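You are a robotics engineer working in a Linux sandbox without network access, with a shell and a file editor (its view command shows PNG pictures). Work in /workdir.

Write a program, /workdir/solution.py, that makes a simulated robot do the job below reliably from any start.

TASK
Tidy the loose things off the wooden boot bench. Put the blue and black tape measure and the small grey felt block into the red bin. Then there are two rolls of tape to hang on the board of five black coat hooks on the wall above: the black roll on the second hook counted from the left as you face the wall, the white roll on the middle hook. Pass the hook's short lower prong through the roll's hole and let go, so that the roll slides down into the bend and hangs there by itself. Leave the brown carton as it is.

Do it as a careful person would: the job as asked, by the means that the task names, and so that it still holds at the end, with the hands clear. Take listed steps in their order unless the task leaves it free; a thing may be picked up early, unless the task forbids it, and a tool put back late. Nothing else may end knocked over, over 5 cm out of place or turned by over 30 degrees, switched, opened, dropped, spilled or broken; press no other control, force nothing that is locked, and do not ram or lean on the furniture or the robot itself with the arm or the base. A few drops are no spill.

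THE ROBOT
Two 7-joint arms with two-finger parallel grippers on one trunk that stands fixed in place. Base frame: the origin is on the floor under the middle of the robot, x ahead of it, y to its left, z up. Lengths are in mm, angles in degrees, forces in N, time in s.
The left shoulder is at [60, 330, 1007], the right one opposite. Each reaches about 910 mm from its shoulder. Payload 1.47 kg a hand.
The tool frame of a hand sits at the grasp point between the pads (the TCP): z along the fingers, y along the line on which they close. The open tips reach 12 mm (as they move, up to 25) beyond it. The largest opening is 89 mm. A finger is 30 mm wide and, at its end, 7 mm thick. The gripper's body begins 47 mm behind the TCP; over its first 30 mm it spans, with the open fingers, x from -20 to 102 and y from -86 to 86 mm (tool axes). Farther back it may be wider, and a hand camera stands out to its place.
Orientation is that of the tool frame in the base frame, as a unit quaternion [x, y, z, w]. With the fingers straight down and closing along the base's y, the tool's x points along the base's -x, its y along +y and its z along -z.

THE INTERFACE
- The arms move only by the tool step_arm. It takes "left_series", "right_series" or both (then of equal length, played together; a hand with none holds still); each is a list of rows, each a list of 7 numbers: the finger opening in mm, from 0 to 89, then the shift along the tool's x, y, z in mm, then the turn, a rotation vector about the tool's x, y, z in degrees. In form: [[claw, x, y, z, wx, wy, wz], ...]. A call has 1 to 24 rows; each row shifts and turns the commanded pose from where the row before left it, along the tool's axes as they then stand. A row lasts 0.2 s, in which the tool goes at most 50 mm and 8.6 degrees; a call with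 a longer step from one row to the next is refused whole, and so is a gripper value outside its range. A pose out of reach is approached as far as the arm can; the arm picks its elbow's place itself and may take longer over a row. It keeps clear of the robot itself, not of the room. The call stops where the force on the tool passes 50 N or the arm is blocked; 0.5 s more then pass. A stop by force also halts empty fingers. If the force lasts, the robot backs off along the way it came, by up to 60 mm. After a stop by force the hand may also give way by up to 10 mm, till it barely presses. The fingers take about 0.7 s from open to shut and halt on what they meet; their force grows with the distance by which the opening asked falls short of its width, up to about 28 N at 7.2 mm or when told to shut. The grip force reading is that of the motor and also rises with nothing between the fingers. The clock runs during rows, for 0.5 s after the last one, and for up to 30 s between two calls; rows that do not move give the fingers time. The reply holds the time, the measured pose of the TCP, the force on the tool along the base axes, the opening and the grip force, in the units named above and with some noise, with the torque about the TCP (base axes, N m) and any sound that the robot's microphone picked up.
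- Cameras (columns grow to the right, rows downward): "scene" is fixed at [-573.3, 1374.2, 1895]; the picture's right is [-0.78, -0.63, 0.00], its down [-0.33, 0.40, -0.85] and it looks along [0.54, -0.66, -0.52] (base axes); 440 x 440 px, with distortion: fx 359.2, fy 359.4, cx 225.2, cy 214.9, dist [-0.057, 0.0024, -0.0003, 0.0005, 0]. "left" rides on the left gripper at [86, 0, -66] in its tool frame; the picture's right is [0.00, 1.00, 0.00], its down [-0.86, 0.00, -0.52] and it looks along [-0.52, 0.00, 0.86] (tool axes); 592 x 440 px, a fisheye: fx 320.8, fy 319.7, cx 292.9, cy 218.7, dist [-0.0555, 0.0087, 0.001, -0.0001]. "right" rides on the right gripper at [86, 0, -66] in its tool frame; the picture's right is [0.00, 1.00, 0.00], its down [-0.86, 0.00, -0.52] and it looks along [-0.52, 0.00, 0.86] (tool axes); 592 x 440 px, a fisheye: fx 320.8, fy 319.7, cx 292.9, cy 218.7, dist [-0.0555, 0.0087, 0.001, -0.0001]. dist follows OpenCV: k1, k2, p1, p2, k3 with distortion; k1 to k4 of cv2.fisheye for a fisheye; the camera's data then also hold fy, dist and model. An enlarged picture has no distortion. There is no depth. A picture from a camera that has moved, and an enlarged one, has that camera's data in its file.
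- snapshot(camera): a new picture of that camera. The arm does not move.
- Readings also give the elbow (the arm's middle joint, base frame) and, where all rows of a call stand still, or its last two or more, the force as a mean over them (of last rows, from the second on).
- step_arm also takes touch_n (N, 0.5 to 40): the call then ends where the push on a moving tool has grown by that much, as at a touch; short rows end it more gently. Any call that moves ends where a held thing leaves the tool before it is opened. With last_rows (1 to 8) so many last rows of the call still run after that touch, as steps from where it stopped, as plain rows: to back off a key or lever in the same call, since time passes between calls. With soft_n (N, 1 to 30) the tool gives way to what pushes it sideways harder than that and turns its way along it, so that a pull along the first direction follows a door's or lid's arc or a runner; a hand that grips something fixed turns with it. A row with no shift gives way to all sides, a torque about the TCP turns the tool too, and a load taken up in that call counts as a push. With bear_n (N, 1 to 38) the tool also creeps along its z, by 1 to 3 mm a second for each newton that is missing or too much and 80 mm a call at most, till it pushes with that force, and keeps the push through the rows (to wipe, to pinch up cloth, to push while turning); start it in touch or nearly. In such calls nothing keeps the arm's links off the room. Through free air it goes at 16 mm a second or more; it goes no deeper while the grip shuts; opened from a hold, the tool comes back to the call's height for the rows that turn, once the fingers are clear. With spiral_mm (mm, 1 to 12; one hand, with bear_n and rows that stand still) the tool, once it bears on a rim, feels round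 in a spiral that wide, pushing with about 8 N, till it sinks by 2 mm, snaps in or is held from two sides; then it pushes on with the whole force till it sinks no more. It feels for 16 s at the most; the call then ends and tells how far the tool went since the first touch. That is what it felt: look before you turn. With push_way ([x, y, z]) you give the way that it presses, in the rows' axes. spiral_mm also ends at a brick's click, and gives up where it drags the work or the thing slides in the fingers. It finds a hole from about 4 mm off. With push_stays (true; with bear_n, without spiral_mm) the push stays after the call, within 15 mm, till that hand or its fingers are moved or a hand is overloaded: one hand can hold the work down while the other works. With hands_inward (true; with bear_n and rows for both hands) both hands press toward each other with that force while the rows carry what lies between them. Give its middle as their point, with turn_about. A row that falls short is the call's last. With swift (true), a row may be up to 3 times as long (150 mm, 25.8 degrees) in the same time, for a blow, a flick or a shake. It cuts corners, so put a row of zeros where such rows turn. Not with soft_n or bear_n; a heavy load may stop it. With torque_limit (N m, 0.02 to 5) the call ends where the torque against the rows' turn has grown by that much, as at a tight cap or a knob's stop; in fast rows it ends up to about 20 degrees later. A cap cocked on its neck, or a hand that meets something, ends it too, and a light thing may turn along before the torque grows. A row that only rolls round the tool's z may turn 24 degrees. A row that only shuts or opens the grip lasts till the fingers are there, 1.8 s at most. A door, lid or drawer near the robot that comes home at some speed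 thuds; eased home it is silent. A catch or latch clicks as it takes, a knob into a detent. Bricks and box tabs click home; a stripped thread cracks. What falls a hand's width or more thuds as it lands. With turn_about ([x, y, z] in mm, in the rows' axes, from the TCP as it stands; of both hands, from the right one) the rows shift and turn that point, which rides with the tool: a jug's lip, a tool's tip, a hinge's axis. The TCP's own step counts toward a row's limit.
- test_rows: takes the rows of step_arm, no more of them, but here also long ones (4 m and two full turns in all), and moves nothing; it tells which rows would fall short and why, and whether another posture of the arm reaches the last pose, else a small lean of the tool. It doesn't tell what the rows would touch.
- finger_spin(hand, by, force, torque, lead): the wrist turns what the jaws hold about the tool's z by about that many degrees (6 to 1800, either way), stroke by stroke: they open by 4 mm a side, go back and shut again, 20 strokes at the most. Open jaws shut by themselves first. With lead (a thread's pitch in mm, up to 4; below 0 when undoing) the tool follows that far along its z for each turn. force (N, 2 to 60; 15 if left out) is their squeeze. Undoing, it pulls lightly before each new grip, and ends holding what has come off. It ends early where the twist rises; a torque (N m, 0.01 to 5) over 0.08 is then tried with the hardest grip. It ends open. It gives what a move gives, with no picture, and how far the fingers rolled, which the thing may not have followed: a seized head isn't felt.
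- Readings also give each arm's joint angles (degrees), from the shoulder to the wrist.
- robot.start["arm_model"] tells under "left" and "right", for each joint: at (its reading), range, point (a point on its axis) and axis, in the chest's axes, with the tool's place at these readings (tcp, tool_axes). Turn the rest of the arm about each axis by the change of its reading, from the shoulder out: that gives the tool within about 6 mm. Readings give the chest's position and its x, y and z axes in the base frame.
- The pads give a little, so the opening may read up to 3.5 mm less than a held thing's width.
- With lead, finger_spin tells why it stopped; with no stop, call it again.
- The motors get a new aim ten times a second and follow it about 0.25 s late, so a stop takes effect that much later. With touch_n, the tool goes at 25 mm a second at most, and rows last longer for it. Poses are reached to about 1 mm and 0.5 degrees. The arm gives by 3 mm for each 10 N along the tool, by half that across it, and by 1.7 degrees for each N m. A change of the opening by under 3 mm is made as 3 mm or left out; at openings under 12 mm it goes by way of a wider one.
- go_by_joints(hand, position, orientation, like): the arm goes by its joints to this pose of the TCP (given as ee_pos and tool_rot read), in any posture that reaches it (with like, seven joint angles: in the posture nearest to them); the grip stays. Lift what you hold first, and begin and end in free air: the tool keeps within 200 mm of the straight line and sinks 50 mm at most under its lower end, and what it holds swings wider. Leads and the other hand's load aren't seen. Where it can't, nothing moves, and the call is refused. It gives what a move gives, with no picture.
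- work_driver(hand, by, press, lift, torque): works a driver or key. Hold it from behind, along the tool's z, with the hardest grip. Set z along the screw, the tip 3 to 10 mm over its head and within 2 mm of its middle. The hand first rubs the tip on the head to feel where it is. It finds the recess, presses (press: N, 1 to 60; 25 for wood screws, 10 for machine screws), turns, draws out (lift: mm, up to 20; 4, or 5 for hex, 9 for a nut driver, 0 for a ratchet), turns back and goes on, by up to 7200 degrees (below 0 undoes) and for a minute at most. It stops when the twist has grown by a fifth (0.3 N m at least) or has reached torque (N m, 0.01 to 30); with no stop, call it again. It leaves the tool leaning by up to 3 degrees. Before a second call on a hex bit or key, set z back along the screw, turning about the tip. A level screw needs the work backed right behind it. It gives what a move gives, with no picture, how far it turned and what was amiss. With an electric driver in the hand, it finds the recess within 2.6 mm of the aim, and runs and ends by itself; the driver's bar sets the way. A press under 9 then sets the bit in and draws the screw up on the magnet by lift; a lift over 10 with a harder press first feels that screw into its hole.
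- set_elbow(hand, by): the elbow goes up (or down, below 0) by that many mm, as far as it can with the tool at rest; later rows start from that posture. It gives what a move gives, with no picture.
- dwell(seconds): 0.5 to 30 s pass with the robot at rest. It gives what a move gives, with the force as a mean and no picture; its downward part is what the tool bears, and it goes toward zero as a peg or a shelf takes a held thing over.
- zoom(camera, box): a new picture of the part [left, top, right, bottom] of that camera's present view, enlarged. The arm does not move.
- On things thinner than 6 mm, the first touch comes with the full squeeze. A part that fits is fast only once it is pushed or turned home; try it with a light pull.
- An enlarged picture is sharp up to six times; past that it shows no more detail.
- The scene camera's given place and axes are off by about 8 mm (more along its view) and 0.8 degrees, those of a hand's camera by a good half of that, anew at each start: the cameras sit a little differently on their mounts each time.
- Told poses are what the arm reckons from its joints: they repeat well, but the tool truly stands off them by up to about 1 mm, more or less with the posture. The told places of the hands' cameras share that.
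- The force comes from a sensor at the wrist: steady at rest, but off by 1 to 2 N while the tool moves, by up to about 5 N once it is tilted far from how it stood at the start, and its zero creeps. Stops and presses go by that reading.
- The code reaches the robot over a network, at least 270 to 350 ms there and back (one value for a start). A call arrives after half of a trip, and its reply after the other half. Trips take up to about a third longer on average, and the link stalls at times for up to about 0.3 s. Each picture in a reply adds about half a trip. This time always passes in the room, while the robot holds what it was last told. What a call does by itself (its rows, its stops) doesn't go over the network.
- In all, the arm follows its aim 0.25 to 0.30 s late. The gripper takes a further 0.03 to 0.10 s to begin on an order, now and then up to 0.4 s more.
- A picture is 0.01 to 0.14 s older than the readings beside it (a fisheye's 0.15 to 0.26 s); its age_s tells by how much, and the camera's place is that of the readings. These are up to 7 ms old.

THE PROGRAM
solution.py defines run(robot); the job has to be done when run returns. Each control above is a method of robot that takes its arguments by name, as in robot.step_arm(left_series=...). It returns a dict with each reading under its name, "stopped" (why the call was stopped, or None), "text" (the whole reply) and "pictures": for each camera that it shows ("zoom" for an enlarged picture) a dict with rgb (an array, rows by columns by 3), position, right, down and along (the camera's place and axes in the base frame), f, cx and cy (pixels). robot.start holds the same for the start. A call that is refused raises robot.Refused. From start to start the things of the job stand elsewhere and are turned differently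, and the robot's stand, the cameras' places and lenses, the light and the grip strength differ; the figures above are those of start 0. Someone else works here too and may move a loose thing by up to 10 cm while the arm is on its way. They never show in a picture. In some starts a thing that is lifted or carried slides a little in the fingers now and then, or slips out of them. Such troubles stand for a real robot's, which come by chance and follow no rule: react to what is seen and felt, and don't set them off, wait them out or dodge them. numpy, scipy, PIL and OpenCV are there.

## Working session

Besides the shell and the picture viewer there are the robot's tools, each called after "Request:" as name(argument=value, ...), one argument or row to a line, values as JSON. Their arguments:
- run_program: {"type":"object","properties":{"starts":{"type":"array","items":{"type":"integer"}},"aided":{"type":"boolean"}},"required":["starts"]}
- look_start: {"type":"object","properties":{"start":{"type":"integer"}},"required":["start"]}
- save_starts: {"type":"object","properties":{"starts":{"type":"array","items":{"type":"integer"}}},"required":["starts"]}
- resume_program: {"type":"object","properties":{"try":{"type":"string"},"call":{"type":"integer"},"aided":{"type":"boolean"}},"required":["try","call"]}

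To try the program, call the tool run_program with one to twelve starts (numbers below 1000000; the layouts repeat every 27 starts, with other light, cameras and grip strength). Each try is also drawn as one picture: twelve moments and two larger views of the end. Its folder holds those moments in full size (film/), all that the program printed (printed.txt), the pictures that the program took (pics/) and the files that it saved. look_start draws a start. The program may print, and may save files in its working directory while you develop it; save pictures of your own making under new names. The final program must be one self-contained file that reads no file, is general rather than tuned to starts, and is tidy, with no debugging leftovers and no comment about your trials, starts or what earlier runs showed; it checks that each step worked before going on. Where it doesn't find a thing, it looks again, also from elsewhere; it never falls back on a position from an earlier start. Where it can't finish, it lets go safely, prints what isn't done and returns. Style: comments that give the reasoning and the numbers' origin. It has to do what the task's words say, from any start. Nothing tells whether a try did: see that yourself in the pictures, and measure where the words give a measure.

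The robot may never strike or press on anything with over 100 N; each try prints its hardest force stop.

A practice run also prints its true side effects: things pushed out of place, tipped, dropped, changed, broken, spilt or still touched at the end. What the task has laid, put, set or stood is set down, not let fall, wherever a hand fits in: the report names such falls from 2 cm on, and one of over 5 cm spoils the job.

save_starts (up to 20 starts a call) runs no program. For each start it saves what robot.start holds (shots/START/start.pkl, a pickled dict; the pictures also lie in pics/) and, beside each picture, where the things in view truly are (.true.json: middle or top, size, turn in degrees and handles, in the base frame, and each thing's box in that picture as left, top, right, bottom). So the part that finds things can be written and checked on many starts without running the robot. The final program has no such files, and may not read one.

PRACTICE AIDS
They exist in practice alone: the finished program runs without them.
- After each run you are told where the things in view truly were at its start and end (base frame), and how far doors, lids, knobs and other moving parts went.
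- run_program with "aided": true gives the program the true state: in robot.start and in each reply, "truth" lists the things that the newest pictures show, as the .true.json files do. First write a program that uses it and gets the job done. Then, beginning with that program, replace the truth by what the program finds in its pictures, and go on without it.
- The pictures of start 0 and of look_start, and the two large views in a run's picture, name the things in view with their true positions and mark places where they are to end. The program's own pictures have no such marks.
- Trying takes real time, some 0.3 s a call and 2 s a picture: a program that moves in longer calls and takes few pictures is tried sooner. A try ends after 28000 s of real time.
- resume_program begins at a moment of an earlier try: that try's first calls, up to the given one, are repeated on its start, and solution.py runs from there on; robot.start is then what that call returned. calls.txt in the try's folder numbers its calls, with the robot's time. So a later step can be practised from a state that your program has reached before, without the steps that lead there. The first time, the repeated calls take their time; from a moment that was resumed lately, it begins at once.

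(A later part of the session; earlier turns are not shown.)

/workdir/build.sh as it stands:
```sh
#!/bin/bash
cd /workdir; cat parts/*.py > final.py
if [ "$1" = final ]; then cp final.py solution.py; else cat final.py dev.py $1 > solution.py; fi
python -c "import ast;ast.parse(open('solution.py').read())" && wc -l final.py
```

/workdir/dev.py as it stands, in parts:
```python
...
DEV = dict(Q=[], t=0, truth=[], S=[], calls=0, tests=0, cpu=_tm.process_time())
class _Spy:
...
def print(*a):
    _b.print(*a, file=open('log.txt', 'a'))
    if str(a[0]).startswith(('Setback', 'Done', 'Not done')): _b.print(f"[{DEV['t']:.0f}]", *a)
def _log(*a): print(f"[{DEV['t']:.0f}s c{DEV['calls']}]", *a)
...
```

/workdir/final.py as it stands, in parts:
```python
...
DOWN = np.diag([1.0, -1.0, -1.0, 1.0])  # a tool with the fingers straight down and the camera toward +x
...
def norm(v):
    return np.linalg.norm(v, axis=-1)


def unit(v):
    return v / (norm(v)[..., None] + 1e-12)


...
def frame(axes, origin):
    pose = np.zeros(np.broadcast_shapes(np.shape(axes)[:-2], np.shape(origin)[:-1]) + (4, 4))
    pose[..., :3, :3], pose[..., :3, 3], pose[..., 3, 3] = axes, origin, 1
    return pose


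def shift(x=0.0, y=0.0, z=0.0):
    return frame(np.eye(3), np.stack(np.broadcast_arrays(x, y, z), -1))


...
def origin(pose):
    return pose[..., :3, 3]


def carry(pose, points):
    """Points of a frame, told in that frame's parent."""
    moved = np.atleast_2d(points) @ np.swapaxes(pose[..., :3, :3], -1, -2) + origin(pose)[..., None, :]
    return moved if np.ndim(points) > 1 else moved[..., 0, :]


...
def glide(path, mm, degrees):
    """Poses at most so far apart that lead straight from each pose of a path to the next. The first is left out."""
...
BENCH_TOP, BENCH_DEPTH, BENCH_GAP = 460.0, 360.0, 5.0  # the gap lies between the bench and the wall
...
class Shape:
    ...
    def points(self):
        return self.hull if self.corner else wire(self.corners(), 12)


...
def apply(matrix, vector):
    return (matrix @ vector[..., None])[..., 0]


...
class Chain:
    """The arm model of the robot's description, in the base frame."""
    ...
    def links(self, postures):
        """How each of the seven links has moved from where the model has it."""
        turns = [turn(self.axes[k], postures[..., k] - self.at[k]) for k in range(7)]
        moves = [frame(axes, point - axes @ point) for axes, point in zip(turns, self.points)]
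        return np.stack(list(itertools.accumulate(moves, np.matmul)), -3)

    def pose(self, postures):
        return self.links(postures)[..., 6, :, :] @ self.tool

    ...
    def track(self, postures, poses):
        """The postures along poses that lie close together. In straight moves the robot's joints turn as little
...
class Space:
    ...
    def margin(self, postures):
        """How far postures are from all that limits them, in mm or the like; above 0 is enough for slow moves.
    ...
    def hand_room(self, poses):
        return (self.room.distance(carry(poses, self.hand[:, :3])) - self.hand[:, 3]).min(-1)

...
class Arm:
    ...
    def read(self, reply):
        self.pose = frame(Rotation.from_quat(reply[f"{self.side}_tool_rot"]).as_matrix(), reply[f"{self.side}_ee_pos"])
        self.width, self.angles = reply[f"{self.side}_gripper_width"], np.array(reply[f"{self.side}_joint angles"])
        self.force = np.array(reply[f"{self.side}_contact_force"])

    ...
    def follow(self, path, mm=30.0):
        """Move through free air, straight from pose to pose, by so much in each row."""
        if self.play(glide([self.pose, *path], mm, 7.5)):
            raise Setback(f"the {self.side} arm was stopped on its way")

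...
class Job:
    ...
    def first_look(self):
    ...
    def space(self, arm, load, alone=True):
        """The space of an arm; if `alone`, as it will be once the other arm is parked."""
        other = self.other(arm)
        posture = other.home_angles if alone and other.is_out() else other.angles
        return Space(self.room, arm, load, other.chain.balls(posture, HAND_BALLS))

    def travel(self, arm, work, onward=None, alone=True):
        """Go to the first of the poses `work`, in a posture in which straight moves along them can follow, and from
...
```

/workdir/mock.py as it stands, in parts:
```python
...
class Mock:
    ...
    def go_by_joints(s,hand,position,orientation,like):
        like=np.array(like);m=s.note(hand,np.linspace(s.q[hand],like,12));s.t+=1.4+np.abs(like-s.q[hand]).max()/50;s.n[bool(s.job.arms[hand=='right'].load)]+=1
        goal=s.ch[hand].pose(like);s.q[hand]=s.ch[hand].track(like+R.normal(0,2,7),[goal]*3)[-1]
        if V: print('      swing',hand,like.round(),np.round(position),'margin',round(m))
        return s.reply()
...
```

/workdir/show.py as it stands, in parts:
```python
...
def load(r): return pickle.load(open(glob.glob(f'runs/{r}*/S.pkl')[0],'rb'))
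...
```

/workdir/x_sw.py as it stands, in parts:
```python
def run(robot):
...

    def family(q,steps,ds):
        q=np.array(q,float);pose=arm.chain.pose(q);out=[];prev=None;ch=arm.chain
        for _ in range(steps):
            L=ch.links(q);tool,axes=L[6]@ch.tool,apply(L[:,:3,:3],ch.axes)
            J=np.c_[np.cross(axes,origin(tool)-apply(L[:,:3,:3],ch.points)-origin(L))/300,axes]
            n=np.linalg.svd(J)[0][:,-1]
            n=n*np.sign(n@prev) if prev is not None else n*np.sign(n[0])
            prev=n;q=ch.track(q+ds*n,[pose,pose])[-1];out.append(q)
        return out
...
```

```bash
cd /workdir && cat runs/021_start1/log.txt | cut -c1-230
```

```text
[0s c0] look#1 wall 696.8 -0.0 
[0s c0] look#1 wall 698.9 -0.0 
[6s c2] SWING FAILED left [  55.  -53.  -36.  104.   13.   91. -143.] -> [  32.  -59.  -39.  112.   49.   56. -145.] now [  12.  -46.  -39.  110.   68.   72. -154.] margin -20 links 246@15 hand 203 slack 30 | end margin -20 links 
[10s c4] SWING FAILED left [   3.  -51.  -41.  114.   84.   51. -154.] -> [  -6.  -57.  -42.  119.   99.   29. -155.] now [ -29.  -42.  -38.  120.  109.   50. -149.] margin -20 links 308@6 hand 248 slack 20 | end margin -20 links 
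[12s c5] SWING FAILED left [ -29.  -42.  -38.  120.  109.   50. -149.] -> [ -27.  -55.  -42.  124.  119.   18. -153.] now [ -43.  -45.  -37.  127.  118.   31. -141.] margin -20 links 308@6 hand 331 slack 22 | end margin -20 links 
[12s c5] SWING FAILED left [ -29.  -42.  -38.  120.  109.   50. -149.] -> [ -24.  -68.  -46.  128.  130.  -14. -156.] now [ -43.  -45.  -37.  127.  118.   31. -141.] margin -13 links 273@7 hand 331 slack 19 | end margin 47 links 2
[15s c6] SWING FAILED left [ -43.  -45.  -37.  127.  118.   31. -141.] -> [ -24.  -68.  -46.  128.  130.  -14. -156.] now [ -66.  -45.  -30.  141.   95.   25. -101.] margin -20 links 273@7 hand 446 slack 19 | end margin -20 links 
[16s c7] B m28 [ -66.  -45.  -30.  141.   95.   25. -101.] -> [ -22.7  -69.9  -43.4  131.4  113.4  -15.7 -139.7] now [ -66.  -45.  -30.  141.   95.   25. -101.] off 43.0 dt 1.1
[17s c8] B m51 [ -66.  -45.  -30.  141.   95.   25. -101.] -> [ -21.1  -71.9  -42.5  133.2  105.3  -17.8 -132.2] now [ -66.  -45.  -30.  141.   95.   25. -101.] off 44.0 dt 1.1
[18s c9] B m72 [ -66.  -45.  -30.  141.   95.   25. -101.] -> [ -18.   -75.1  -41.8  134.6   98.   -21.7 -126.6] now [ -65.  -46.  -30.  141.   95.   25. -101.] off 47.0 dt 1.1
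[19s c10] B m89 [ -65.  -46.  -30.  141.   95.   25. -101.] -> [ -12.8  -79.7  -40.8  135.2   92.4  -28.  -124.1] now [ -65.  -46.  -30.  141.   95.   24. -101.] off 52.0 dt 1.0
[20s c11] B m84 [ -65.  -46.  -30.  141.   95.   24. -101.] -> [  -6.6  -84.9  -39.2  135.3   88.3  -35.4 -124. ] now [ -65.  -46.  -30.  141.   95.   24. -101.] off 60.0 dt 1.0
[21s c12] B m69 [ -65.  -46.  -30.  141.   95.   24. -101.] -> [   0.  -90.  -37.  135.   85.  -43. -125.] now [ -64.  -46.  -31.  141.   94.   24. -101.] off 67.0 dt 1.2
[22s c13] B m55 [ -64.  -46.  -31.  141.   94.   24. -101.] -> [   6.7  -94.7  -34.2  134.6   82.   -50.5 -126.6] now [ -64.  -46.  -31.  141.   94.   24. -101.] off 74.0 dt 1.0
[23s c14] B m42 [ -64.  -46.  -31.  141.   94.   24. -101.] -> [  13.7  -99.   -30.8  134.1   79.2  -57.8 -128.5] now [ -64.  -46.  -31.  141.   95.   24. -101.] off 82.0 dt 1.1
[24s c15] B m31 [ -64.  -46.  -31.  141.   95.   24. -101.] -> [  20.8 -102.7  -26.8  133.6   76.4  -64.9 -130.8] now [ -64.  -46.  -31.  141.   95.   24. -101.] off 89.0 dt 1.0
[25s c16] B m22 [ -64.  -46.  -31.  141.   95.   24. -101.] -> [  28.1 -105.7  -22.4  133.    73.5  -71.7 -133.3] now [ -63.  -46.  -31.  141.   94.   23. -101.] off 94.0 dt 1.0
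[26s c17] B m15 [ -63.  -46.  -31.  141.   94.   23. -101.] -> [  35.5 -108.2  -17.6  132.3   70.5  -78.3 -136. ] now [ -63.  -46.  -31.  141.   94.   23. -101.] off 101.0 dt 1.1
[35s c22] C m105 [   6.  -67.    2.  138.   82.   36. -111.] -> [   5.5  -66.8    1.4  137.5   82.    36.4 -111.3] now [   6.  -67.    1.  138.   82.   36. -111.] off 0.0 dt 1.0
[37s c23] C m101 [   6.  -67.    1.  138.   82.   36. -111.] -> [  13.6  -66.8    0.1  138.    77.    29.6 -109.6] now [  14.  -67.    0.  138.   76.   29. -109.] off 1.0 dt 2.1
[38s c24] C m95 [  14.  -67.    0.  138.   76.   29. -109.] -> [  21.2  -67.1   -1.2  138.6   71.1   23.4 -106.8] now [  21.  -67.   -1.  139.   70.   23. -106.] off 1.0 dt 1.2
[39s c25] C m91 [  21.  -67.   -1.  139.   70.   23. -106.] -> [  27.9  -67.5   -2.6  139.6   64.2   18.1 -102.8] now [  28.  -68.   -3.  140.   63.   18. -102.] off 1.0 dt 1.1
[40s c26] C m88 [  28.  -68.   -3.  140.   63.   18. -102.] -> [ 33.5 -68.1  -4.  140.7  56.4  13.8 -97.6] now [ 35. -68.  -4. 141.  54.  13. -96.] off 2.0 dt 1.4
[42s c27] C m87 [ 35. -68.  -4. 141.  54.  13. -96.] -> [ 37.8 -68.7  -5.6 141.9  47.9  10.7 -91.5] now [ 39. -69.  -6. 142.  46.  10. -90.] off 2.0 dt 1.2
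[43s c28] C m86 [ 39. -69.  -6. 142.  46.  10. -90.] -> [ 41.3 -69.4  -7.2 143.   39.    8.5 -84.9] now [ 42. -70.  -8. 143.  36.   8. -82.] off 3.0 dt 1.2
[44s c29] C m85 [ 42. -70.  -8. 143.  36.   8. -82.] -> [ 44. -70.  -9. 144.  30.   7. -78.] now [ 43. -70.  -8. 144.  32.   7. -79.] off 2.0 dt 1.1
[45s c30] C m85 [ 43. -70.  -8. 144.  32.   7. -79.] -> [ 46.3 -70.6 -10.9 144.7  20.8   6.  -71. ] now [ 47. -71. -11. 145.  18.   6. -69.] off 2.0 dt 1.3
[47s c31] C m85 [ 47. -71. -11. 145.  18.   6. -69.] -> [ 48.2 -71.1 -12.8 145.2  11.6   5.4 -63.9] now [ 48. -71. -12. 145.  13.   6. -65.] off 2.0 dt 1.3
[48s c32] C m85 [ 48. -71. -12. 145.  13.   6. -65.] -> [ 50.1 -71.6 -14.8 145.5   2.4   5.2 -56.8] now [ 50. -72. -15. 146.   2.   5. -56.] off 1.0 dt 1.2
[49s c33] C m85 [ 50. -72. -15. 146.   2.   5. -56.] -> [ 51.9 -72.1 -16.8 145.4  -6.9   5.3 -49.7] now [ 52. -72. -17. 146.  -8.   5. -48.] off 1.0 dt 1.2
[50s c34] C m85 [ 52. -72. -17. 146.  -8.   5. -48.] -> [ 53.8 -72.5 -18.7 145.  -16.2   5.7 -42.6] now [ 54. -72. -19. 145. -16.   6. -42.] off 0.0 dt 1.4
[52s c35] C m85 [ 54. -72. -19. 145. -16.   6. -42.] -> [ 55.8 -73.1 -20.6 144.4 -25.4   6.4 -35.5] now [ 56. -73. -20. 144. -25.   7. -36.] off 1.0 dt 1.2
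```

```bash
cd /workdir && python - <<'E'
s=open('x_sw.py').read()
s=s[:s.index("    def family")]+'''
    wall=job.room.wall
    top=frame(wall[:3,:3],[420,330,BENCH_TOP+12])
    job.travel(arm,[top@shift(z=100)@DOWN,top@DOWN])
    arm.follow([top@shift(z=50)@DOWN])
    for h in (35,20,10,5,1,-2):
        goal=top@shift(z=h)@DOWN
        try:
            r=robot.go_by_joints(hand='left',position=origin(goal).tolist(),like=arm.angles.tolist(),orientation=Rotation.from_matrix(goal[:3,:3]).as_quat().tolist())
            arm.read(r);_log(h,origin(arm.pose),arm.force,arm.angles.round())
        except robot.Refused as e: _log(h,'REFUSED')
    arm.follow([top@shift(z=100)@DOWN])
'''
open('x_sw2.py','w').write(s)
E
./build.sh x_sw2.py
```

```text
1584 final.py
```

Request:
run_program(
  starts=[1],
)

```text
start 1: the program ran to its end; ended at 20 s after 13 calls; force stops 0; side effects: none; picture: runs/022_start1/film.png
truly, at the start (base frame, mm): tape measure middle [421.0, -97.0, 493.0], turned -38.0 degrees; parts bin middle [477.0, -421.0, 490.0], turned -112.0 degrees; felt block middle [459.0, 41.0, 477.0], turned 88.0 degrees; tape roll middle [590.0, 250.0, 480.0], turned -90.0 degrees; second coat hooks hook top [645.0, 240.0, 1568.0], turned -90.0 degrees; tape roll middle [590.0, 110.0, 480.0], turned -90.0 degrees; third coat hooks hook top [645.0, 100.0, 1568.0], turned -90.0 degrees
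truly, at the end (base frame, mm): tape measure middle [421.0, -97.0, 493.0], turned -38.0 degrees; parts bin middle [477.0, -421.0, 490.0], turned -112.0 degrees; felt block middle [459.0, 41.0, 477.0], turned 88.0 degrees; tape roll middle [590.0, 250.0, 480.0], turned -90.0 degrees; second coat hooks hook top [645.0, 240.0, 1568.0], turned -90.0 degrees; tape roll middle [590.0, 110.0, 480.0], turned -90.0 degrees; third coat hooks hook top [645.0, 100.0, 1568.0], turned -90.0 degrees; carton middle [510.0, 650.0, 560.0], turned -95.0 degrees
```

```bash
cd /workdir && cat runs/022_start1/log.txt | cut -c1-230
```

```text
[0s c0] look#1 wall 696.8 -0.0 
[0s c0] look#1 wall 698.9 -0.0 
[10s c5] travel left True [420. 330. 572.] calls 5 [ 44.  56. -30. 130.  93.  24. -68.] margin 97 links 160@15 hand 89 slack 51 cpu 0.6
[12s c7] 35 [420.3 330.2 507.2] [0.2 0.  0.2] [ 39.  67. -24. 120. 103.  23. -75.]
[14s c8] 20 [420.  330.3 492.2] [-0.3 -0.2 -0.4] [ 38.  70. -22. 118. 105.  22. -77.]
[15s c9] 10 [420.3 330.1 482.3] [-0.1  0.  -0.1] [ 37.  71. -22. 116. 106.  22. -77.]
[16s c10] 5 [420.  330.3 476.8] [0. 0. 0.] [ 37.  72. -22. 115. 106.  22. -77.]
[17s c11] 1 [420.4 330.  473.1] [ 0.  -0.1  0.1] [ 37.  73. -22. 115. 107.  22. -78.]
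[18s c12] -2 [420.3 330.  472. ] [-1.2 -0.5  5.9] [ 37.  73. -22. 114. 106.  22. -77.]
```

```bash
cd /workdir && cat > t.py <<'E'
exec(open('final.py').read())
import pickle,glob
np.set_printoptions(precision=0,suppress=True,linewidth=200)
d=pickle.load(open('shots/1/start.pkl','rb'))
C={s:Chain(d,s) for s in('left','right')}
F=[('left',[45,-12,-8,123,78,-15,-40],[33,-51,7,132,89,-42,-80],None),
('left',[14,-48,30,125,87,-46,-70],[20,-89,22,141,101,-70,-120],[-152,-77,-24,155,98,109,-69]),
('left',[-1,-92,-11,137,100,-47,-126],[0,-90,-37,135,85,-43,-125],[-66,-45,-30,141,95,25,-101]),
('left',[58,-64,-17,128,9,46,-96],[44,-70,-9,144,30,7,-78],[7,-67,1,138,81,36,-111]),
('right',[100,47,-128,135,-156,-18,-152],[91,74,-142,111,-146,-32,-151],[-1,-13,28,118,86,-77,-54]),
('left',[-81,-45,-3,139,94,39,-89],[-41,-68,-7,138,97,-4,-107],[-66,-53,-27,137,-82,-37,65]),
('left',[-79,-49,-7,144,84,79,-88],[-40,-70,-9,140,92,16,-107],[-37,-58,-34,134,-90,-33,57]),
('left',[55,-53,-36,104,13,91,-143],[32,-59,-39,112,49,56,-145],[12,-46,-39,110,68,72,-154]),
('left',[3,-51,-41,114,84,51,-154],[-6,-57,-42,119,99,29,-155],[-29,-42,-38,120,109,50,-149]),
('left',[-29,-42,-38,120,109,50,-149],[-27,-55,-42,124,119,18,-153],[-43,-45,-37,127,118,31,-141])]
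def parts(s,q):
    ch=C[s];q=np.array(q,float);L=ch.links(q);T=ch.pose(q)
    return f"el {carry(L[2],ch.points[3])} wr {carry(L[4],ch.points[4])} tcp {origin(T)} z {T[:3,2]*100}"
for s,a,l,r in F:
    ch=C[s];a,l=np.array(a,float),np.array(l,float)
    t=ch.track(a,glide([ch.pose(a),ch.pose(l)],10,2))[-1]
    print(s,a,l,r,'track',t);print('    start',parts(s,a));print('    like ',parts(s,l))
    if r: print('    got  ',parts(s,r))
E
python t.py
```

```text
left [ 45. -12.  -8. 123.  78. -15. -40.] [ 33. -51.   7. 132.  89. -42. -80.] None track [ 36. -51.   6. 132.  88. -44. -80.]
    start el [  58.  342. 1304.] wr [ 334.  131. 1253.] tcp [ 585.  108. 1197.] z [ 88. -36. -31.]
    like  el [-107.  431. 1232.] wr [ 145.  223. 1360.] tcp [ 381.  317. 1405.] z [98.  7. 19.]
left [ 14. -48.  30. 125.  87. -46. -70.] [  20.  -89.   22.  141.  101.  -70. -120.] [-152, -77, -24, 155, 98, 109, -69] track [  23.  -88.   23.  141.   99.  -73. -119.]
    start el [-128.  350. 1237.] wr [ 111.  123. 1357.] tcp [ 321.  223. 1470.] z [91. 11. 40.]
    like  el [-221.  412. 1061.] wr [ -48.  239. 1313.] tcp [  76.  455. 1379.] z [65. 64. 41.]
    got   el [ 293.  182. 1120.] wr [ -26.  253. 1249.] tcp [  71.  452. 1381.] z [63. 64. 43.]
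left [  -1.  -92.  -11.  137.  100.  -47. -126.] [   0.  -90.  -37.  135.   85.  -43. -125.] [-66, -45, -30, 141, 95, 25, -101] track [   2.  -91.  -36.  135.   84.  -45. -125.]
    start el [-235.  335. 1048.] wr [ -48.  394. 1340.] tcp [  58.  629. 1347.] z [56. 79. 25.]
    like  el [-233.  362. 1049.] wr [ -46.  540. 1286.] tcp [  32.  782. 1236.] z [48. 88.  4.]
    got   el [ -35.  181. 1246.] wr [ -30.  532. 1261.] tcp [  26.  782. 1235.] z [47. 88.  3.]
left [ 58. -64. -17. 128.   9.  46. -96.] [ 44. -70.  -9. 144.  30.   7. -78.] [7, -67, 1, 138, 81, 36, -111] track [ 45. -70. -10. 144.  24.   6. -74.]
    start el [ -55.  543. 1181.] wr [ 166.  365. 1388.] tcp [ 312.  152. 1377.] z [ 44. -84. -31.]
    like  el [-120.  515. 1156.] wr [ 130.  331. 1322.] tcp [ 332.  207. 1424.] z [ 72. -67.  18.]
    got   el [-187.  360. 1170.] wr [ 108.  318. 1355.] tcp [ 331.  205. 1420.] z [ 71. -68.  17.]
right [ 100.   47. -128.  135. -156.  -18. -152.] [  91.   74. -142.  111. -146.  -32. -151.] [-1, -13, 28, 118, 86, -77, -54] track [  94.   72. -139.  110. -155.  -31. -143.]
    start el [  67. -133. 1231.] wr [ 343. -351. 1236.] tcp [ 451. -503. 1058.] z [ 58. -68. -45.]
    like  el [  88.  -59. 1128.] wr [ 304. -179. 1377.] tcp [ 455. -383. 1330.] z [ 64. -76.  11.]
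    got   el [  40. -305. 1303.] wr [ 355. -151. 1280.] tcp [ 456. -384. 1330.] z [ 64. -76.  10.]
left [-81. -45.  -3. 139.  94.  39. -89.] [ -41.  -68.   -7.  138.   97.   -4. -107.] [-66, -53, -27, 137, -82, -37, 65] track [-84. -67.   1. 141. 102.  32. -93.]
    start el [  31.  163. 1251.] wr [  70.  507. 1304.] tcp [ 195.  734. 1298.] z [72. 70.  1.]
    like  el [-134.  169. 1165.] wr [  65.  389. 1353.] tcp [ 163.  620. 1413.] z [61. 73. 32.]
    got   el [ -45.  152. 1221.] wr [ -38.  492. 1308.] tcp [ 158.  619. 1417.] z [60. 73. 33.]
left [-79. -49.  -7. 144.  84.  79. -88.] [ -40.  -70.   -9.  140.   92.   16. -107.] [-37, -58, -34, 134, -90, -33, 57] track [-89. -66.  -1. 142. 106.  57. -99.]
    start el [  18.  148. 1239.] wr [  53.  494. 1284.] tcp [ 293.  587. 1270.] z [100.   7.  -3.]
    like  el [-143.  171. 1156.] wr [  55.  393. 1343.] tcp [ 220.  573. 1428.] z [81. 45. 37.]
    got   el [-138.  218. 1199.] wr [ -10.  524. 1314.] tcp [ 215.  572. 1430.] z [80. 46. 37.]
left [  55.  -53.  -36.  104.   13.   91. -143.] [  32.  -59.  -39.  112.   49.   56. -145.] [12, -46, -39, 110, 68, 72, -154] track [  43.  -67.  -38.  114.   33.   48. -136.]
    start el [ -34.  519. 1217.] wr [ 236.  492. 1439.] tcp [ 335.  284. 1321.] z [ 14. -77. -62.]
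    like  el [-118.  480. 1193.] wr [ 157.  566. 1395.] tcp [ 365.  432. 1469.] z [ 64. -74.  18.]
    got   el [-112.  400. 1240.] wr [ 149.  569. 1404.] tcp [ 364.  440. 1468.] z [ 66. -73.  19.]
left [   3.  -51.  -41.  114.   84.   51. -154.] [  -6.  -57.  -42.  119.   99.   29. -155.] [-29, -42, -38, 120, 109, 50, -149] track [  -9.  -55.  -42.  119.  100.   32. -154.]
    start el [-141.  375. 1222.] wr [  88.  589. 1381.] tcp [ 316.  594. 1502.] z [ 82. -27.  50.]
    like  el [-167.  342. 1199.] wr [  27.  589. 1356.] tcp [ 221.  721. 1463.] z [78. 26. 57.]
    got   el [-100.  278. 1252.] wr [  32.  588. 1352.] tcp [ 222.  721. 1466.] z [77. 26. 58.]
left [ -29.  -42.  -38.  120.  109.   50. -149.] [ -27.  -55.  -42.  124.  119.   18. -153.] [-43, -45, -37, 127, 118, 31, -141] track [ -41.  -46.  -38.  126.  118.   29. -143.]
    start el [-100.  278. 1252.] wr [  32.  588. 1352.] tcp [ 222.  721. 1466.] z [77. 26. 58.]
    like  el [-150.  263. 1207.] wr [ -32.  568. 1333.] tcp [  91.  790. 1384.] z [55. 71. 45.]
    got   el [ -91.  232. 1244.] wr [ -16.  566. 1323.] tcp [  98.  791. 1379.] z [56. 71. 43.]
```

```bash
cd /workdir && cat > x_sw3.py <<'E'
def run(robot):
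    robot=_Spy(robot); job=Job(robot); job.first_look(); rng=np.random.default_rng(int(abs(robot.start['left_ee_pos'][0]*10)))
    def jac(ch,q):
        L=ch.links(q);tool,axes=L[...,6,:,:]@ch.tool,apply(L[...,:3,:3],ch.axes)
        return np.concatenate([np.cross(axes,origin(tool)[...,None,:]-apply(L[...,:3,:3],ch.points)-origin(L))/300,axes],-1)
    def family(ch,q,steps,ds):
        pose=ch.pose(q);out=[];prev=None
        for _ in range(steps):
            n=np.linalg.svd(jac(ch,q))[0][:,-1]
            n=n*np.sign(n@prev) if prev is not None else n
            prev=n;q=ch.track(q+ds*n,[pose])[-1];out.append(q)
        return np.array(out)
    sig=lambda ch,q: np.linalg.svd(jac(ch,q),compute_uv=False)[...,-1]
    for arm in job.arms:
        ch=arm.chain; sp=job.space(arm,None,False); heading=rng.normal(size=7)
        for it in range(45):
            for _ in range(300):
                heading=unit(heading+0.5*rng.normal(size=7)); goal=ch.pose(arm.angles+heading*rng.uniform(30,90))
                poses=glide([arm.pose,goal],30,6); tr=ch.track(arm.angles,poses)
                if sp.margin(tr[1:]).min()>min(25,sp.margin(tr[0])) and sp.hand_room(poses).min()>min(180,sp.hand_room(arm.pose)) and sig(ch,tr[1:]).min()>0.12: break
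            else: _log('stuck');break
            try: arm.follow([goal],45)
            except Setback as e: _log('SETBACK',e)
            e=np.abs(arm.angles-tr[-1]).max()
            F=family(ch,arm.angles,16,5*rng.choice([-1,1])); ok=np.cumprod((sp.margin(F)>25)&(sig(ch,F)>0.12)).sum()
            if ok<2: _log(arm.side,'track',round(e),'no room'); continue
            q=F[rng.integers(max(1,ok//3),ok)];a=arm.angles;t=DEV['t']
            dev=norm(origin(ch.pose(np.linspace(a,q,9)))-origin(arm.pose)).max()
            try:
                r=robot.go_by_joints(hand=arm.side,position=origin(arm.pose).tolist(),like=q.tolist(),orientation=Rotation.from_matrix(arm.pose[:3,:3]).as_quat().tolist())
                arm.read(r)
                _log(arm.side,'track',round(e),'sig',sig(ch,tr).min().round(2),'| size',norm(q-a).round(),'dev',dev.round(),'off',norm(arm.angles-q).round(),'dt',round(DEV['t']-t,1),a.round(),q.round(),arm.angles.round() if norm(arm.angles-q)>8 else '')
            except robot.Refused: _log('REFUSED',a.round(),q.round())
E
./build.sh x_sw3.py
```

```text
1584 final.py
```

Request:
run_program(
  starts=[11],
)

```text
start 11: the program ran to its end; ended at 377 s after 178 calls; force stops 0; side effects: none; picture: runs/023_start11/film.png
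truly, at the start (base frame, mm): tape measure middle [539.0, 0.0, 493.0], turned 27.0 degrees; parts bin middle [655.0, -384.0, 490.0], turned 98.0 degrees; felt block middle [628.0, 32.0, 477.0], turned 103.0 degrees; tape roll middle [740.0, 400.0, 480.0], turned -90.0 degrees; second coat hooks hook top [795.0, 390.0, 1568.0], turned -90.0 degrees; tape roll middle [740.0, 260.0, 480.0], turned -90.0 degrees; third coat hooks hook top [795.0, 250.0, 1568.0], turned -90.0 degrees
truly, at the end (base frame, mm): tape measure middle [539.0, 0.0, 493.0], turned 27.0 degrees; parts bin middle [655.0, -384.0, 490.0], turned 98.0 degrees; felt block middle [628.0, 32.0, 477.0], turned 103.0 degrees; tape roll middle [740.0, 400.0, 480.0], turned -90.0 degrees; second coat hooks hook top [795.0, 390.0, 1568.0], turned -90.0 degrees; tape roll middle [740.0, 260.0, 480.0], turned -90.0 degrees; third coat hooks hook top [795.0, 250.0, 1568.0], turned -90.0 degrees
```

```bash
cd /workdir && cat runs/023_start11/log.txt | cut -c1-230 | sed 's/\[[0-9]*s c[0-9]*\] //; s/\.0//g; s/  */ /g'
```

```text
look#1 wall 851.7 0.1 
look#1 wall 853.2 0.1 
left track 1 sig 0.26 | size 45 dev 10 off 1 dt 1.6 [ 76. -64. -27. 65. -61. 109. -151.] [ 57. -52. -45. 68. -33. 95. -162.] 
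left track 0 no room
left track 0 sig 0.29 | size 10 dev 0 off 1 dt 1.2 [ 76. -60. -24. 100. 2. 91. -156.] [ 69. -57. -25. 100. 7. 92. -161.] 
left track 1 sig 0.23 | size 50 dev 4 off 7 dt 1.8 [ 90. -54. -33. 61. 37. 119. -129.] [ 69. -38. -55. 58. 66. 136. -142.] 
left track 1 sig 0.19 | size 68 dev 26 off 11 dt 1.9 [ 90. -37. -82. 66. 78. 118. -111.] [ 103. -15. -128. 67. 115. 140. -109.] [ 98. -17. -120. 67. 110. 138. -109.]
left track 4 sig 0.19 | size 10 dev 1 off 10 dt 2 [ 55. -18. -147. 70. 105. 84. -103.] [ 60. -17. -155. 70. 108. 86. -102.] [ 55. -18. -147. 70. 105. 84. -103.]
left track 4 sig 0.27 | size 15 dev 1 off 4 dt 1.3 [ 33. -26. -149. 100. 102. 121. -105.] [ 41. -25. -159. 101. 106. 125. -104.] 
left track 8 sig 0.35 | size 25 dev 3 off 10 dt 1.3 [ 54. -18. -132. 90. 102. 128. -154.] [ 68. -15. -151. 90. 108. 133. -153.] [ 62. -16. -144. 90. 106. 131. -153.]
left track 2 sig 0.28 | size 20 dev 1 off 10 dt 1.2 [ 60. 11. -140. 158. 134. 110. -162.] [ 74. 10. -154. 158. 132. 108. -163.] [ 67. 10. -147. 158. 133. 109. -162.]
left track 6 sig 0.25 | size 20 dev 1 off 16 dt 1.1 [ 66. -5. -136. 164. 141. 89. -150.] [ 81. -4. -150. 164. 142. 90. -149.] [ 70. -4. -139. 164. 141. 89. -149.]
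left track 3 sig 0.24 | size 74 dev 51 off 67 dt 1.1 [ 79. -57. -157. 115. 124. 93. -152.] [ 46. -85. -121. 112. 97. 56. -163.] [ 75. -58. -153. 114. 122. 90. -153.]
left track 1 sig 0.4 | size 64 dev 39 off 52 dt 1.2 [ 61. -38. -134. 134. 138. 95. -143.] [ 37. -73. -108. 131. 119. 66. -162.] [ 55. -43. -128. 134. 135. 91. -146.]
left track 0 sig 0.24 | size 10 dev 1 off 0 dt 1.4 [ 62. -43. -106. 160. 159. 92. -155.] [ 64. -37. -106. 160. 163. 94. -149.] 
left track 1 sig 0.22 | size 45 dev 9 off 45 dt 1.1 [ 68. -48. -109. 156. 158. 112. -142.] [ 58. -76. -108. 153. 137. 97. -163.] [ 68. -48. -109. 156. 158. 112. -142.]
left track 1 sig 0.25 | size 10 dev 1 off 1 dt 1.2 [ 88. -50. -83. 155. 155. 125. -144.] [ 87. -44. -81. 156. 161. 127. -139.] 
left track 4 sig 0.27 | size 20 dev 2 off 1 dt 1.5 [ 97. -69. -88. 132. 139. 133. -88.] [ 98. -80. -85. 130. 127. 125. -96.] 
left track 0 sig 0.47 | size 25 dev 2 off 1 dt 1.5 [ 110. -93. -62. 136. 144. 143. -111.] [105. -84. -62. 137. 162. 148. -99.] 
left track 6 sig 0.42 | size 25 dev 2 off 0 dt 1.4 [116. -59. -36. 139. 136. 130. -89.] [103. -53. -30. 140. 151. 137. -79.] 
left track 0 sig 0.25 | size 30 dev 2 off 1 dt 1.5 [ 42. -41. -58. 167. 142. 144. -119.] [ 31. -34. -44. 169. 160. 149. -106.] 
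left track 10 sig 0.16 | size 25 dev 1 off 25 dt 1.5 [ 56. -2. -57. 165. 161. 146. -93.] [ 38. -1. -39. 165. 162. 146. -92.] [ 56. -2. -57. 165. 161. 145. -93.]
left track 0 sig 0.13 | size 45 dev 7 off 4 dt 1.7 [ 53. 19. -53. 136. 150. 148. -75.] [ 25. 13. -25. 135. 136. 142. -85.] 
left track 1 no room
left track 0 sig 0.32 | size 10 dev 1 off 3 dt 1.2 [-34. -41. -68. 143. 87. 142. -73.] [-38. -35. -66. 143. 90. 148. -74.] 
left track 1 sig 0.25 | size 59 dev 13 off 40 dt 1.3 [-30. -29. -61. 154. 110. 131. -96.] [ -9. -64. -73. 153. 92. 96. -102.] [-21. -39. -68. 154. 104. 120. -99.]
left track 1 sig 0.26 | size 20 dev 2 off 21 dt 1.5 [ -53. -71. -51. 144. 100. 123. -109.] [ -62. -61. -50. 144. 108. 135. -106.] [ -72. -52. -46. 146. 118. 145. -100.]
left track 0 sig 0.39 | size 20 dev 1 off 8 dt 1.2 [-90. -44. -20. 113. 80. 139. -96.] [-105. -41. -15. 112. 86. 149. -98.] [-98. -42. -18. 112. 83. 145. -97.]
left track 2 sig 0.33 | size 50 dev 6 off 12 dt 2.5 [-101. -13. 8. 75. 33. 132. -81.] [-141. -17. 34. 73. 41. 139. -90.] [-131. -16. 29. 74. 39. 137. -87.]
left track 0 sig 0.31 | size 40 dev 2 off 8 dt 1.7 [-138. -41. -4. 84. 72. 127. -78.] [-108. -43. -7. 86. 54. 110. -70.] [-102. -44. -7. 86. 50. 107. -68.]
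left track 0 sig 0.33 | size 40 dev 6 off 5 dt 1.6 [ -91. -34. -28. 88. 81. 69. -108.] [ -65. -44. -30. 90. 59. 52. -102.] 
left track 1 sig 0.33 | size 54 dev 12 off 1 dt 1.8 [ -54. -42. -37. 105. 65. 34. -120.] [ -92. -29. -24. 103. 89. 57. -125.] 
left track 1 sig 0.39 | size 30 dev 6 off 1 dt 1.6 [ -89. -33. -22. 123. 106. 53. -130.] [ -67. -40. -33. 122. 100. 40. -133.] 
left track 1 sig 0.22 | size 45 dev 7 off 5 dt 1.7 [ -77. -53. -17. 116. 97. 21. -121.] [-111. -47. -8. 118. 109. 45. -114.] 
left track 1 sig 0.32 | size 65 dev 16 off 7 dt 1.8 [-118. -85. -9. 129. 97. 38. -119.] [-162. -75. -17. 132. 116. 78. -108.] 
left track 7 sig 0.38 | size 55 dev 16 off 2 dt 1.8 [-150. -78. 20. 156. 143. 58. -116.] [-114. -69. 5. 151. 145. 37. -146.] 
left track 0 sig 0.29 | size 45 dev 7 off 5 dt 1.6 [-123. -66. 10. 125. 134. 28. -147.] [-154. -73. 13. 130. 134. 49. -123.] 
left track 1 sig 0.32 | size 30 dev 2 off 3 dt 1.5 [-145. -98. -8. 120. 142. 31. -113.] [-128. -99. -0. 117. 148. 22. -134.] 
left track 1 sig 0.26 | size 25 dev 1 off 188 dt 3.5 [-133. -99. 6. 101. 149. 2. -123.] [-140. -100. 3. 104. 137. 7. -103.] [ -52. -31. 65. 101. 34. -82. -118.]
left track 0 sig 0.17 | size 49 dev 14 off 3 dt 1.7 [ -21. -19. 55. 137. 35. -39. -111.] [-39. -34. 61. 140. 10. -33. -77.] 
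left track 1 sig 0.16 | size 44 dev 9 off 2 dt 1.5 [-10. -29. 26. 133. 36. -24. -25.] [ 13. -24. 13. 128. 56. -31. -51.] 
left track 2 sig 0.14 | size 39 dev 8 off 2 dt 1.7 [ 20. -37. 19. 70. 57. -1. -29.] [ 1. -40. 17. 67. 87. 11. -40.] 
left track 0 sig 0.16 | size 45 dev 7 off 1 dt 1.7 [ 41. -39. 27. 70. 117. 34. -41.] [ 73. -29. 29. 67. 95. 15. -49.] 
left track 3 sig 0.17 | size 39 dev 4 off 5 dt 1.7 [102. -64. -11. 97. 127. 1. -42.] [ 81. -62. -13. 104. 118. 16. -15.] 
left track 1 sig 0.18 | size 79 dev 21 off 1 dt 2.2 [ 78. -84. 3. 112. 117. 14. 0.] [ 25. -79. -15. 119. 127. 56. 33.] 
left track 0 sig 0.42 | size 30 dev 6 off 1 dt 2.2 [ 65. -76. -23. 93. 145. 68. 62.] [ 48. -67. -32. 94. 159. 77. 76.] 
left track 4 sig 0.38 | size 10 dev 1 off 2 dt 1.1 [ 82. -44. -4. 79. 152. 84. 128.] [ 75. -44. -4. 79. 157. 86. 132.] 
right track 0 sig 0.41 | size 75 dev 18 off 6 dt 2.1 [ 44. -44. -8. 108. -30. 112. -116.] [101. -55. -20. 102. -48. 139. -85.] 
right track 1 sig 0.46 | size 10 dev 0 off 6 dt 1.2 [ 61. -68. 32. 97. -69. 145. -61.] [ 67. -64. 35. 96. -72. 150. -58.] 
right track 1 sig 0.36 | size 35 dev 3 off 3 dt 1.6 [ 72. -47. 27. 83. -63. 123. -41.] [ 50. -56. 22. 86. -45. 108. -50.] 
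right track 3 sig 0.2 | size 50 dev 4 off 0 dt 2.7 [ 57. -8. -21. 62. -8. 84. -49.] [ 19. -7. 10. 62. -1. 84. -53.] 
right track 1 sig 0.21 | size 45 dev 5 off 2 dt 1.8 [ 15. -12. -7. 68. 28. 71. -54.] [-20. -13. 17. 67. 41. 75. -60.] 
right track 1 sig 0.24 | size 40 dev 4 off 4 dt 1.7 [-12. -38. 11. 71. 44. 71. -76.] [-39. -40. 9. 69. 69. 84. -83.] 
right track 1 sig 0.28 | size 40 dev 2 off 5 dt 1.6 [-18. -40. 7. 84. 76. 112. -97.] [-47. -43. 8. 84. 97. 130. -98.] 
right track 1 sig 0.33 | size 25 dev 1 off 8 dt 1.3 [-49. -44. -4. 74. 75. 139. -77.] [-66. -42. -7. 73. 89. 150. -79.] [-61. -43. -6. 73. 84. 146. -78.]
right track 1 sig 0.33 | size 10 dev 1 off 8 dt 1.1 [-73. -56. -9. 98. 75. 141. -69.] [-80. -55. -10. 98. 79. 147. -70.] [-74. -56. -9. 98. 76. 142. -69.]
right track 1 sig 0.38 | size 50 dev 6 off 4 dt 1.9 [ -67. -30. 4. 87. 111. 114. -103.] [ -28. -31. -10. 86. 90. 95. -106.] 
right track 0 sig 0.36 | size 80 dev 20 off 7 dt 2.1 [ -19. -35. -15. 109. 90. 106. -123.] [ -79. -36. 14. 111. 120. 137. -115.] 
right track 0 sig 0.45 | size 59 dev 15 off 3 dt 1.9 [ -53. -43. 25. 121. 122. 151. -118.] [ -11. -35. 5. 118. 97. 127. -127.] 
right track 0 sig 0.45 | size 20 dev 1 off 1 dt 1.3 [ 3. -19. 30. 130. 82. 141. -132.] [ -12. -22. 41. 129. 85. 147. -133.] 
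right track 1 sig 0.39 | size 30 dev 5 off 8 dt 1.6 [ -19. -32. 38. 144. 84. 122. -153.] [ -38. -44. 50. 144. 91. 136. -154.] 
right track 0 sig 0.3 | size 73 dev 21 off 2 dt 2.1 [ -34. -50. 61. 160. 79. 122. -142.] [ 11. -25. 22. 162. 68. 90. -134.] 
right track 1 sig 0.35 | size 20 dev 1 off 6 dt 1.3 [ 16. -57. 56. 168. 45. 51. -120.] [ 24. -50. 47. 169. 34. 45. -112.] 
right track 2 sig 0.32 | size 45 dev 4 off 4 dt 1.8 [ 17. -48. 58. 167. 40. 22. -112.] [ 28. -40. 41. 169. 8. 18. -90.] 
right track 3 sig 0.3 | size 74 dev 17 off 6 dt 2 [ 24. -50. 32. 136. 7. 3. -78.] [ 6. -61. 44. 131. 63. 14. -120.] 
right track 1 sig 0.26 | size 68 dev 25 off 1 dt 1.9 [ 5. -32. 59. 109. 23. 42. -152.] [ 46. -15. 30. 110. -13. 40. -128.] 
right track 0 sig 0.32 | size 40 dev 2 off 3 dt 1.6 [ 42. -11. 25. 125. -35. 79. -153.] [ 71. -10. -2. 125. -39. 82. -150.] 
right track 1 sig 0.47 | size 30 dev 3 off 3 dt 1.5 [ 53. -22. -22. 134. -1. 88. -150.] [ 74. -28. -39. 134. -8. 89. -142.] 
right track 1 sig 0.4 | size 45 dev 5 off 0 dt 1.7 [ 71. -42. -48. 133. 28. 90. -141.] [ 41. -27. -28. 131. 39. 102. -156.] 
right track 0 sig 0.36 | size 25 dev 2 off 1 dt 1.4 [ 31. -24. -43. 143. 40. 104. -156.] [ 46. -34. -55. 144. 35. 97. -149.] 
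right track 0 sig 0.33 | size 70 dev 9 off 4 dt 2 [ 35. -38. -31. 152. -5. 96. -132.] [ -12. -33. 12. 152. 9. 97. -155.] 
right track 1 sig 0.46 | size 25 dev 2 off 6 dt 1.3 [ -11. -32. 21. 137. -36. 94. -150.] [ -28. -37. 34. 138. -29. 89. -157.] 
right track 1 sig 0.25 | size 35 dev 4 off 7 dt 1.4 [ -17. -24. 63. 143. -42. 54. -133.] [ -28. -40. 73. 145. -22. 46. -148.] 
right track 0 sig 0.21 | size 20 dev 1 off 6 dt 1.3 [ -57. -19. 85. 125. -29. 24. -141.] [ -58. -26. 85. 126. -14. 21. -152.] 
right track 1 sig 0.16 | size 50 dev 7 off 7 dt 1.7 [ -82. -16. 89. 130. 5. 35. -118.] [ -85. -39. 87. 127. 40. 43. -143.] 
right track 4 sig 0.34 | size 35 dev 1 off 6 dt 1.6 [ -85. -34. 87. 137. 21. 28. -158.] [ -83. -22. 84. 138. -5. 26. -139.] 
right track 1 sig 0.21 | size 30 dev 3 off 6 dt 1.5 [ -44. -28. 69. 162. -5. 34. -146.] [ -34. -20. 55. 161. -22. 36. -134.] 
right track 1 sig 0.21 | size 40 dev 6 off 8 dt 1.4 [ -31. -14. 44. 143. -5. 26. -119.] [ -50. -22. 64. 143. 17. 27. -135.] 
right track 0 sig 0.24 | size 62 dev 21 off 7 dt 1.7 [ -42. -15. 49. 148. 45. 42. -116.] [ -73. -43. 74. 145. 69. 66. -131.] 
right track 0 sig 0.24 | size 20 dev 1 off 5 dt 1.3 [ -72. -33. 93. 155. 83. 62. -115.] [ -72. -47. 92. 155. 89. 75. -116.] 
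right track 0 sig 0.25 | size 48 dev 15 off 9 dt 1.6 [ -84. -32. 103. 150. 96. 85. -106.] [-110. -12. 131. 150. 87. 65. -106.] [-104. -14. 125. 150. 88. 66. -106.]
right track 1 sig 0.24 | size 44 dev 16 off 3 dt 1.5 [-123. -20. 120. 129. 105. 79. -84.] [-107. -43. 98. 131. 118. 100. -77.] 
right track 1 sig 0.3 | size 45 dev 10 off 105 dt 1.9 [-76. -49. 46. 153. 130. 109. -98.] [-94. -70. 57. 156. 152. 124. -80.] [ -34. -32. 14. 150. 115. 84. -112.]
right track 0 sig 0.42 | size 65 dev 11 off 1 dt 2.1 [ -42. -45. 11. 114. 113. 85. -143.] [ 8. -43. -6. 112. 91. 55. -148.] 
right track 1 sig 0.34 | size 30 dev 4 off 2 dt 1.4 [ -4. -52. -2. 87. 77. 48. -136.] [ -23. -51. -5. 86. 94. 63. -137.] 
right track 2 sig 0.35 | size 60 dev 10 off 1 dt 2 [ -16. -25. 14. 86. 72. 84. -139.] [ 31. -25. -11. 87. 49. 68. -131.] 
right track 1 sig 0.33 | size 30 dev 1 off 9 dt 1.5 [ 30. 4. -24. 102. 22. 95. -161.] [ 50. 5. -46. 102. 23. 96. -162.] [ 44. 4. -39. 102. 23. 96. -162.]
right track 1 sig 0.32 | size 10 dev 1 off 7 dt 1.1 [ 37. 33. -36. 91. 37. 114. -161.] [ 42. 36. -44. 90. 40. 117. -163.] 
right track 1 sig 0.35 | size 40 dev 6 off 4 dt 1.7 [ 35. 35. -48. 104. 48. 96. -144.] [ 13. 27. -21. 105. 37. 87. -136.] 
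right track 1 sig 0.39 | size 55 dev 4 off 2 dt 1.9 [ 16. 11. -12. 129. 35. 82. -143.] [ -22. 12. 27. 130. 30. 79. -138.] 
right track 1 sig 0.44 | size 50 dev 7 off 1 dt 1.8 [ -19. -26. 23. 131. 70. 61. -154.] [ 17. -24. -6. 133. 58. 48. -147.] 
right track 1 sig 0.4 | size 35 dev 3 off 1 dt 1.6 [ 33. -44. 5. 131. 76. 48. -144.] [ 58. -44. -7. 132. 62. 34. -138.] 
```

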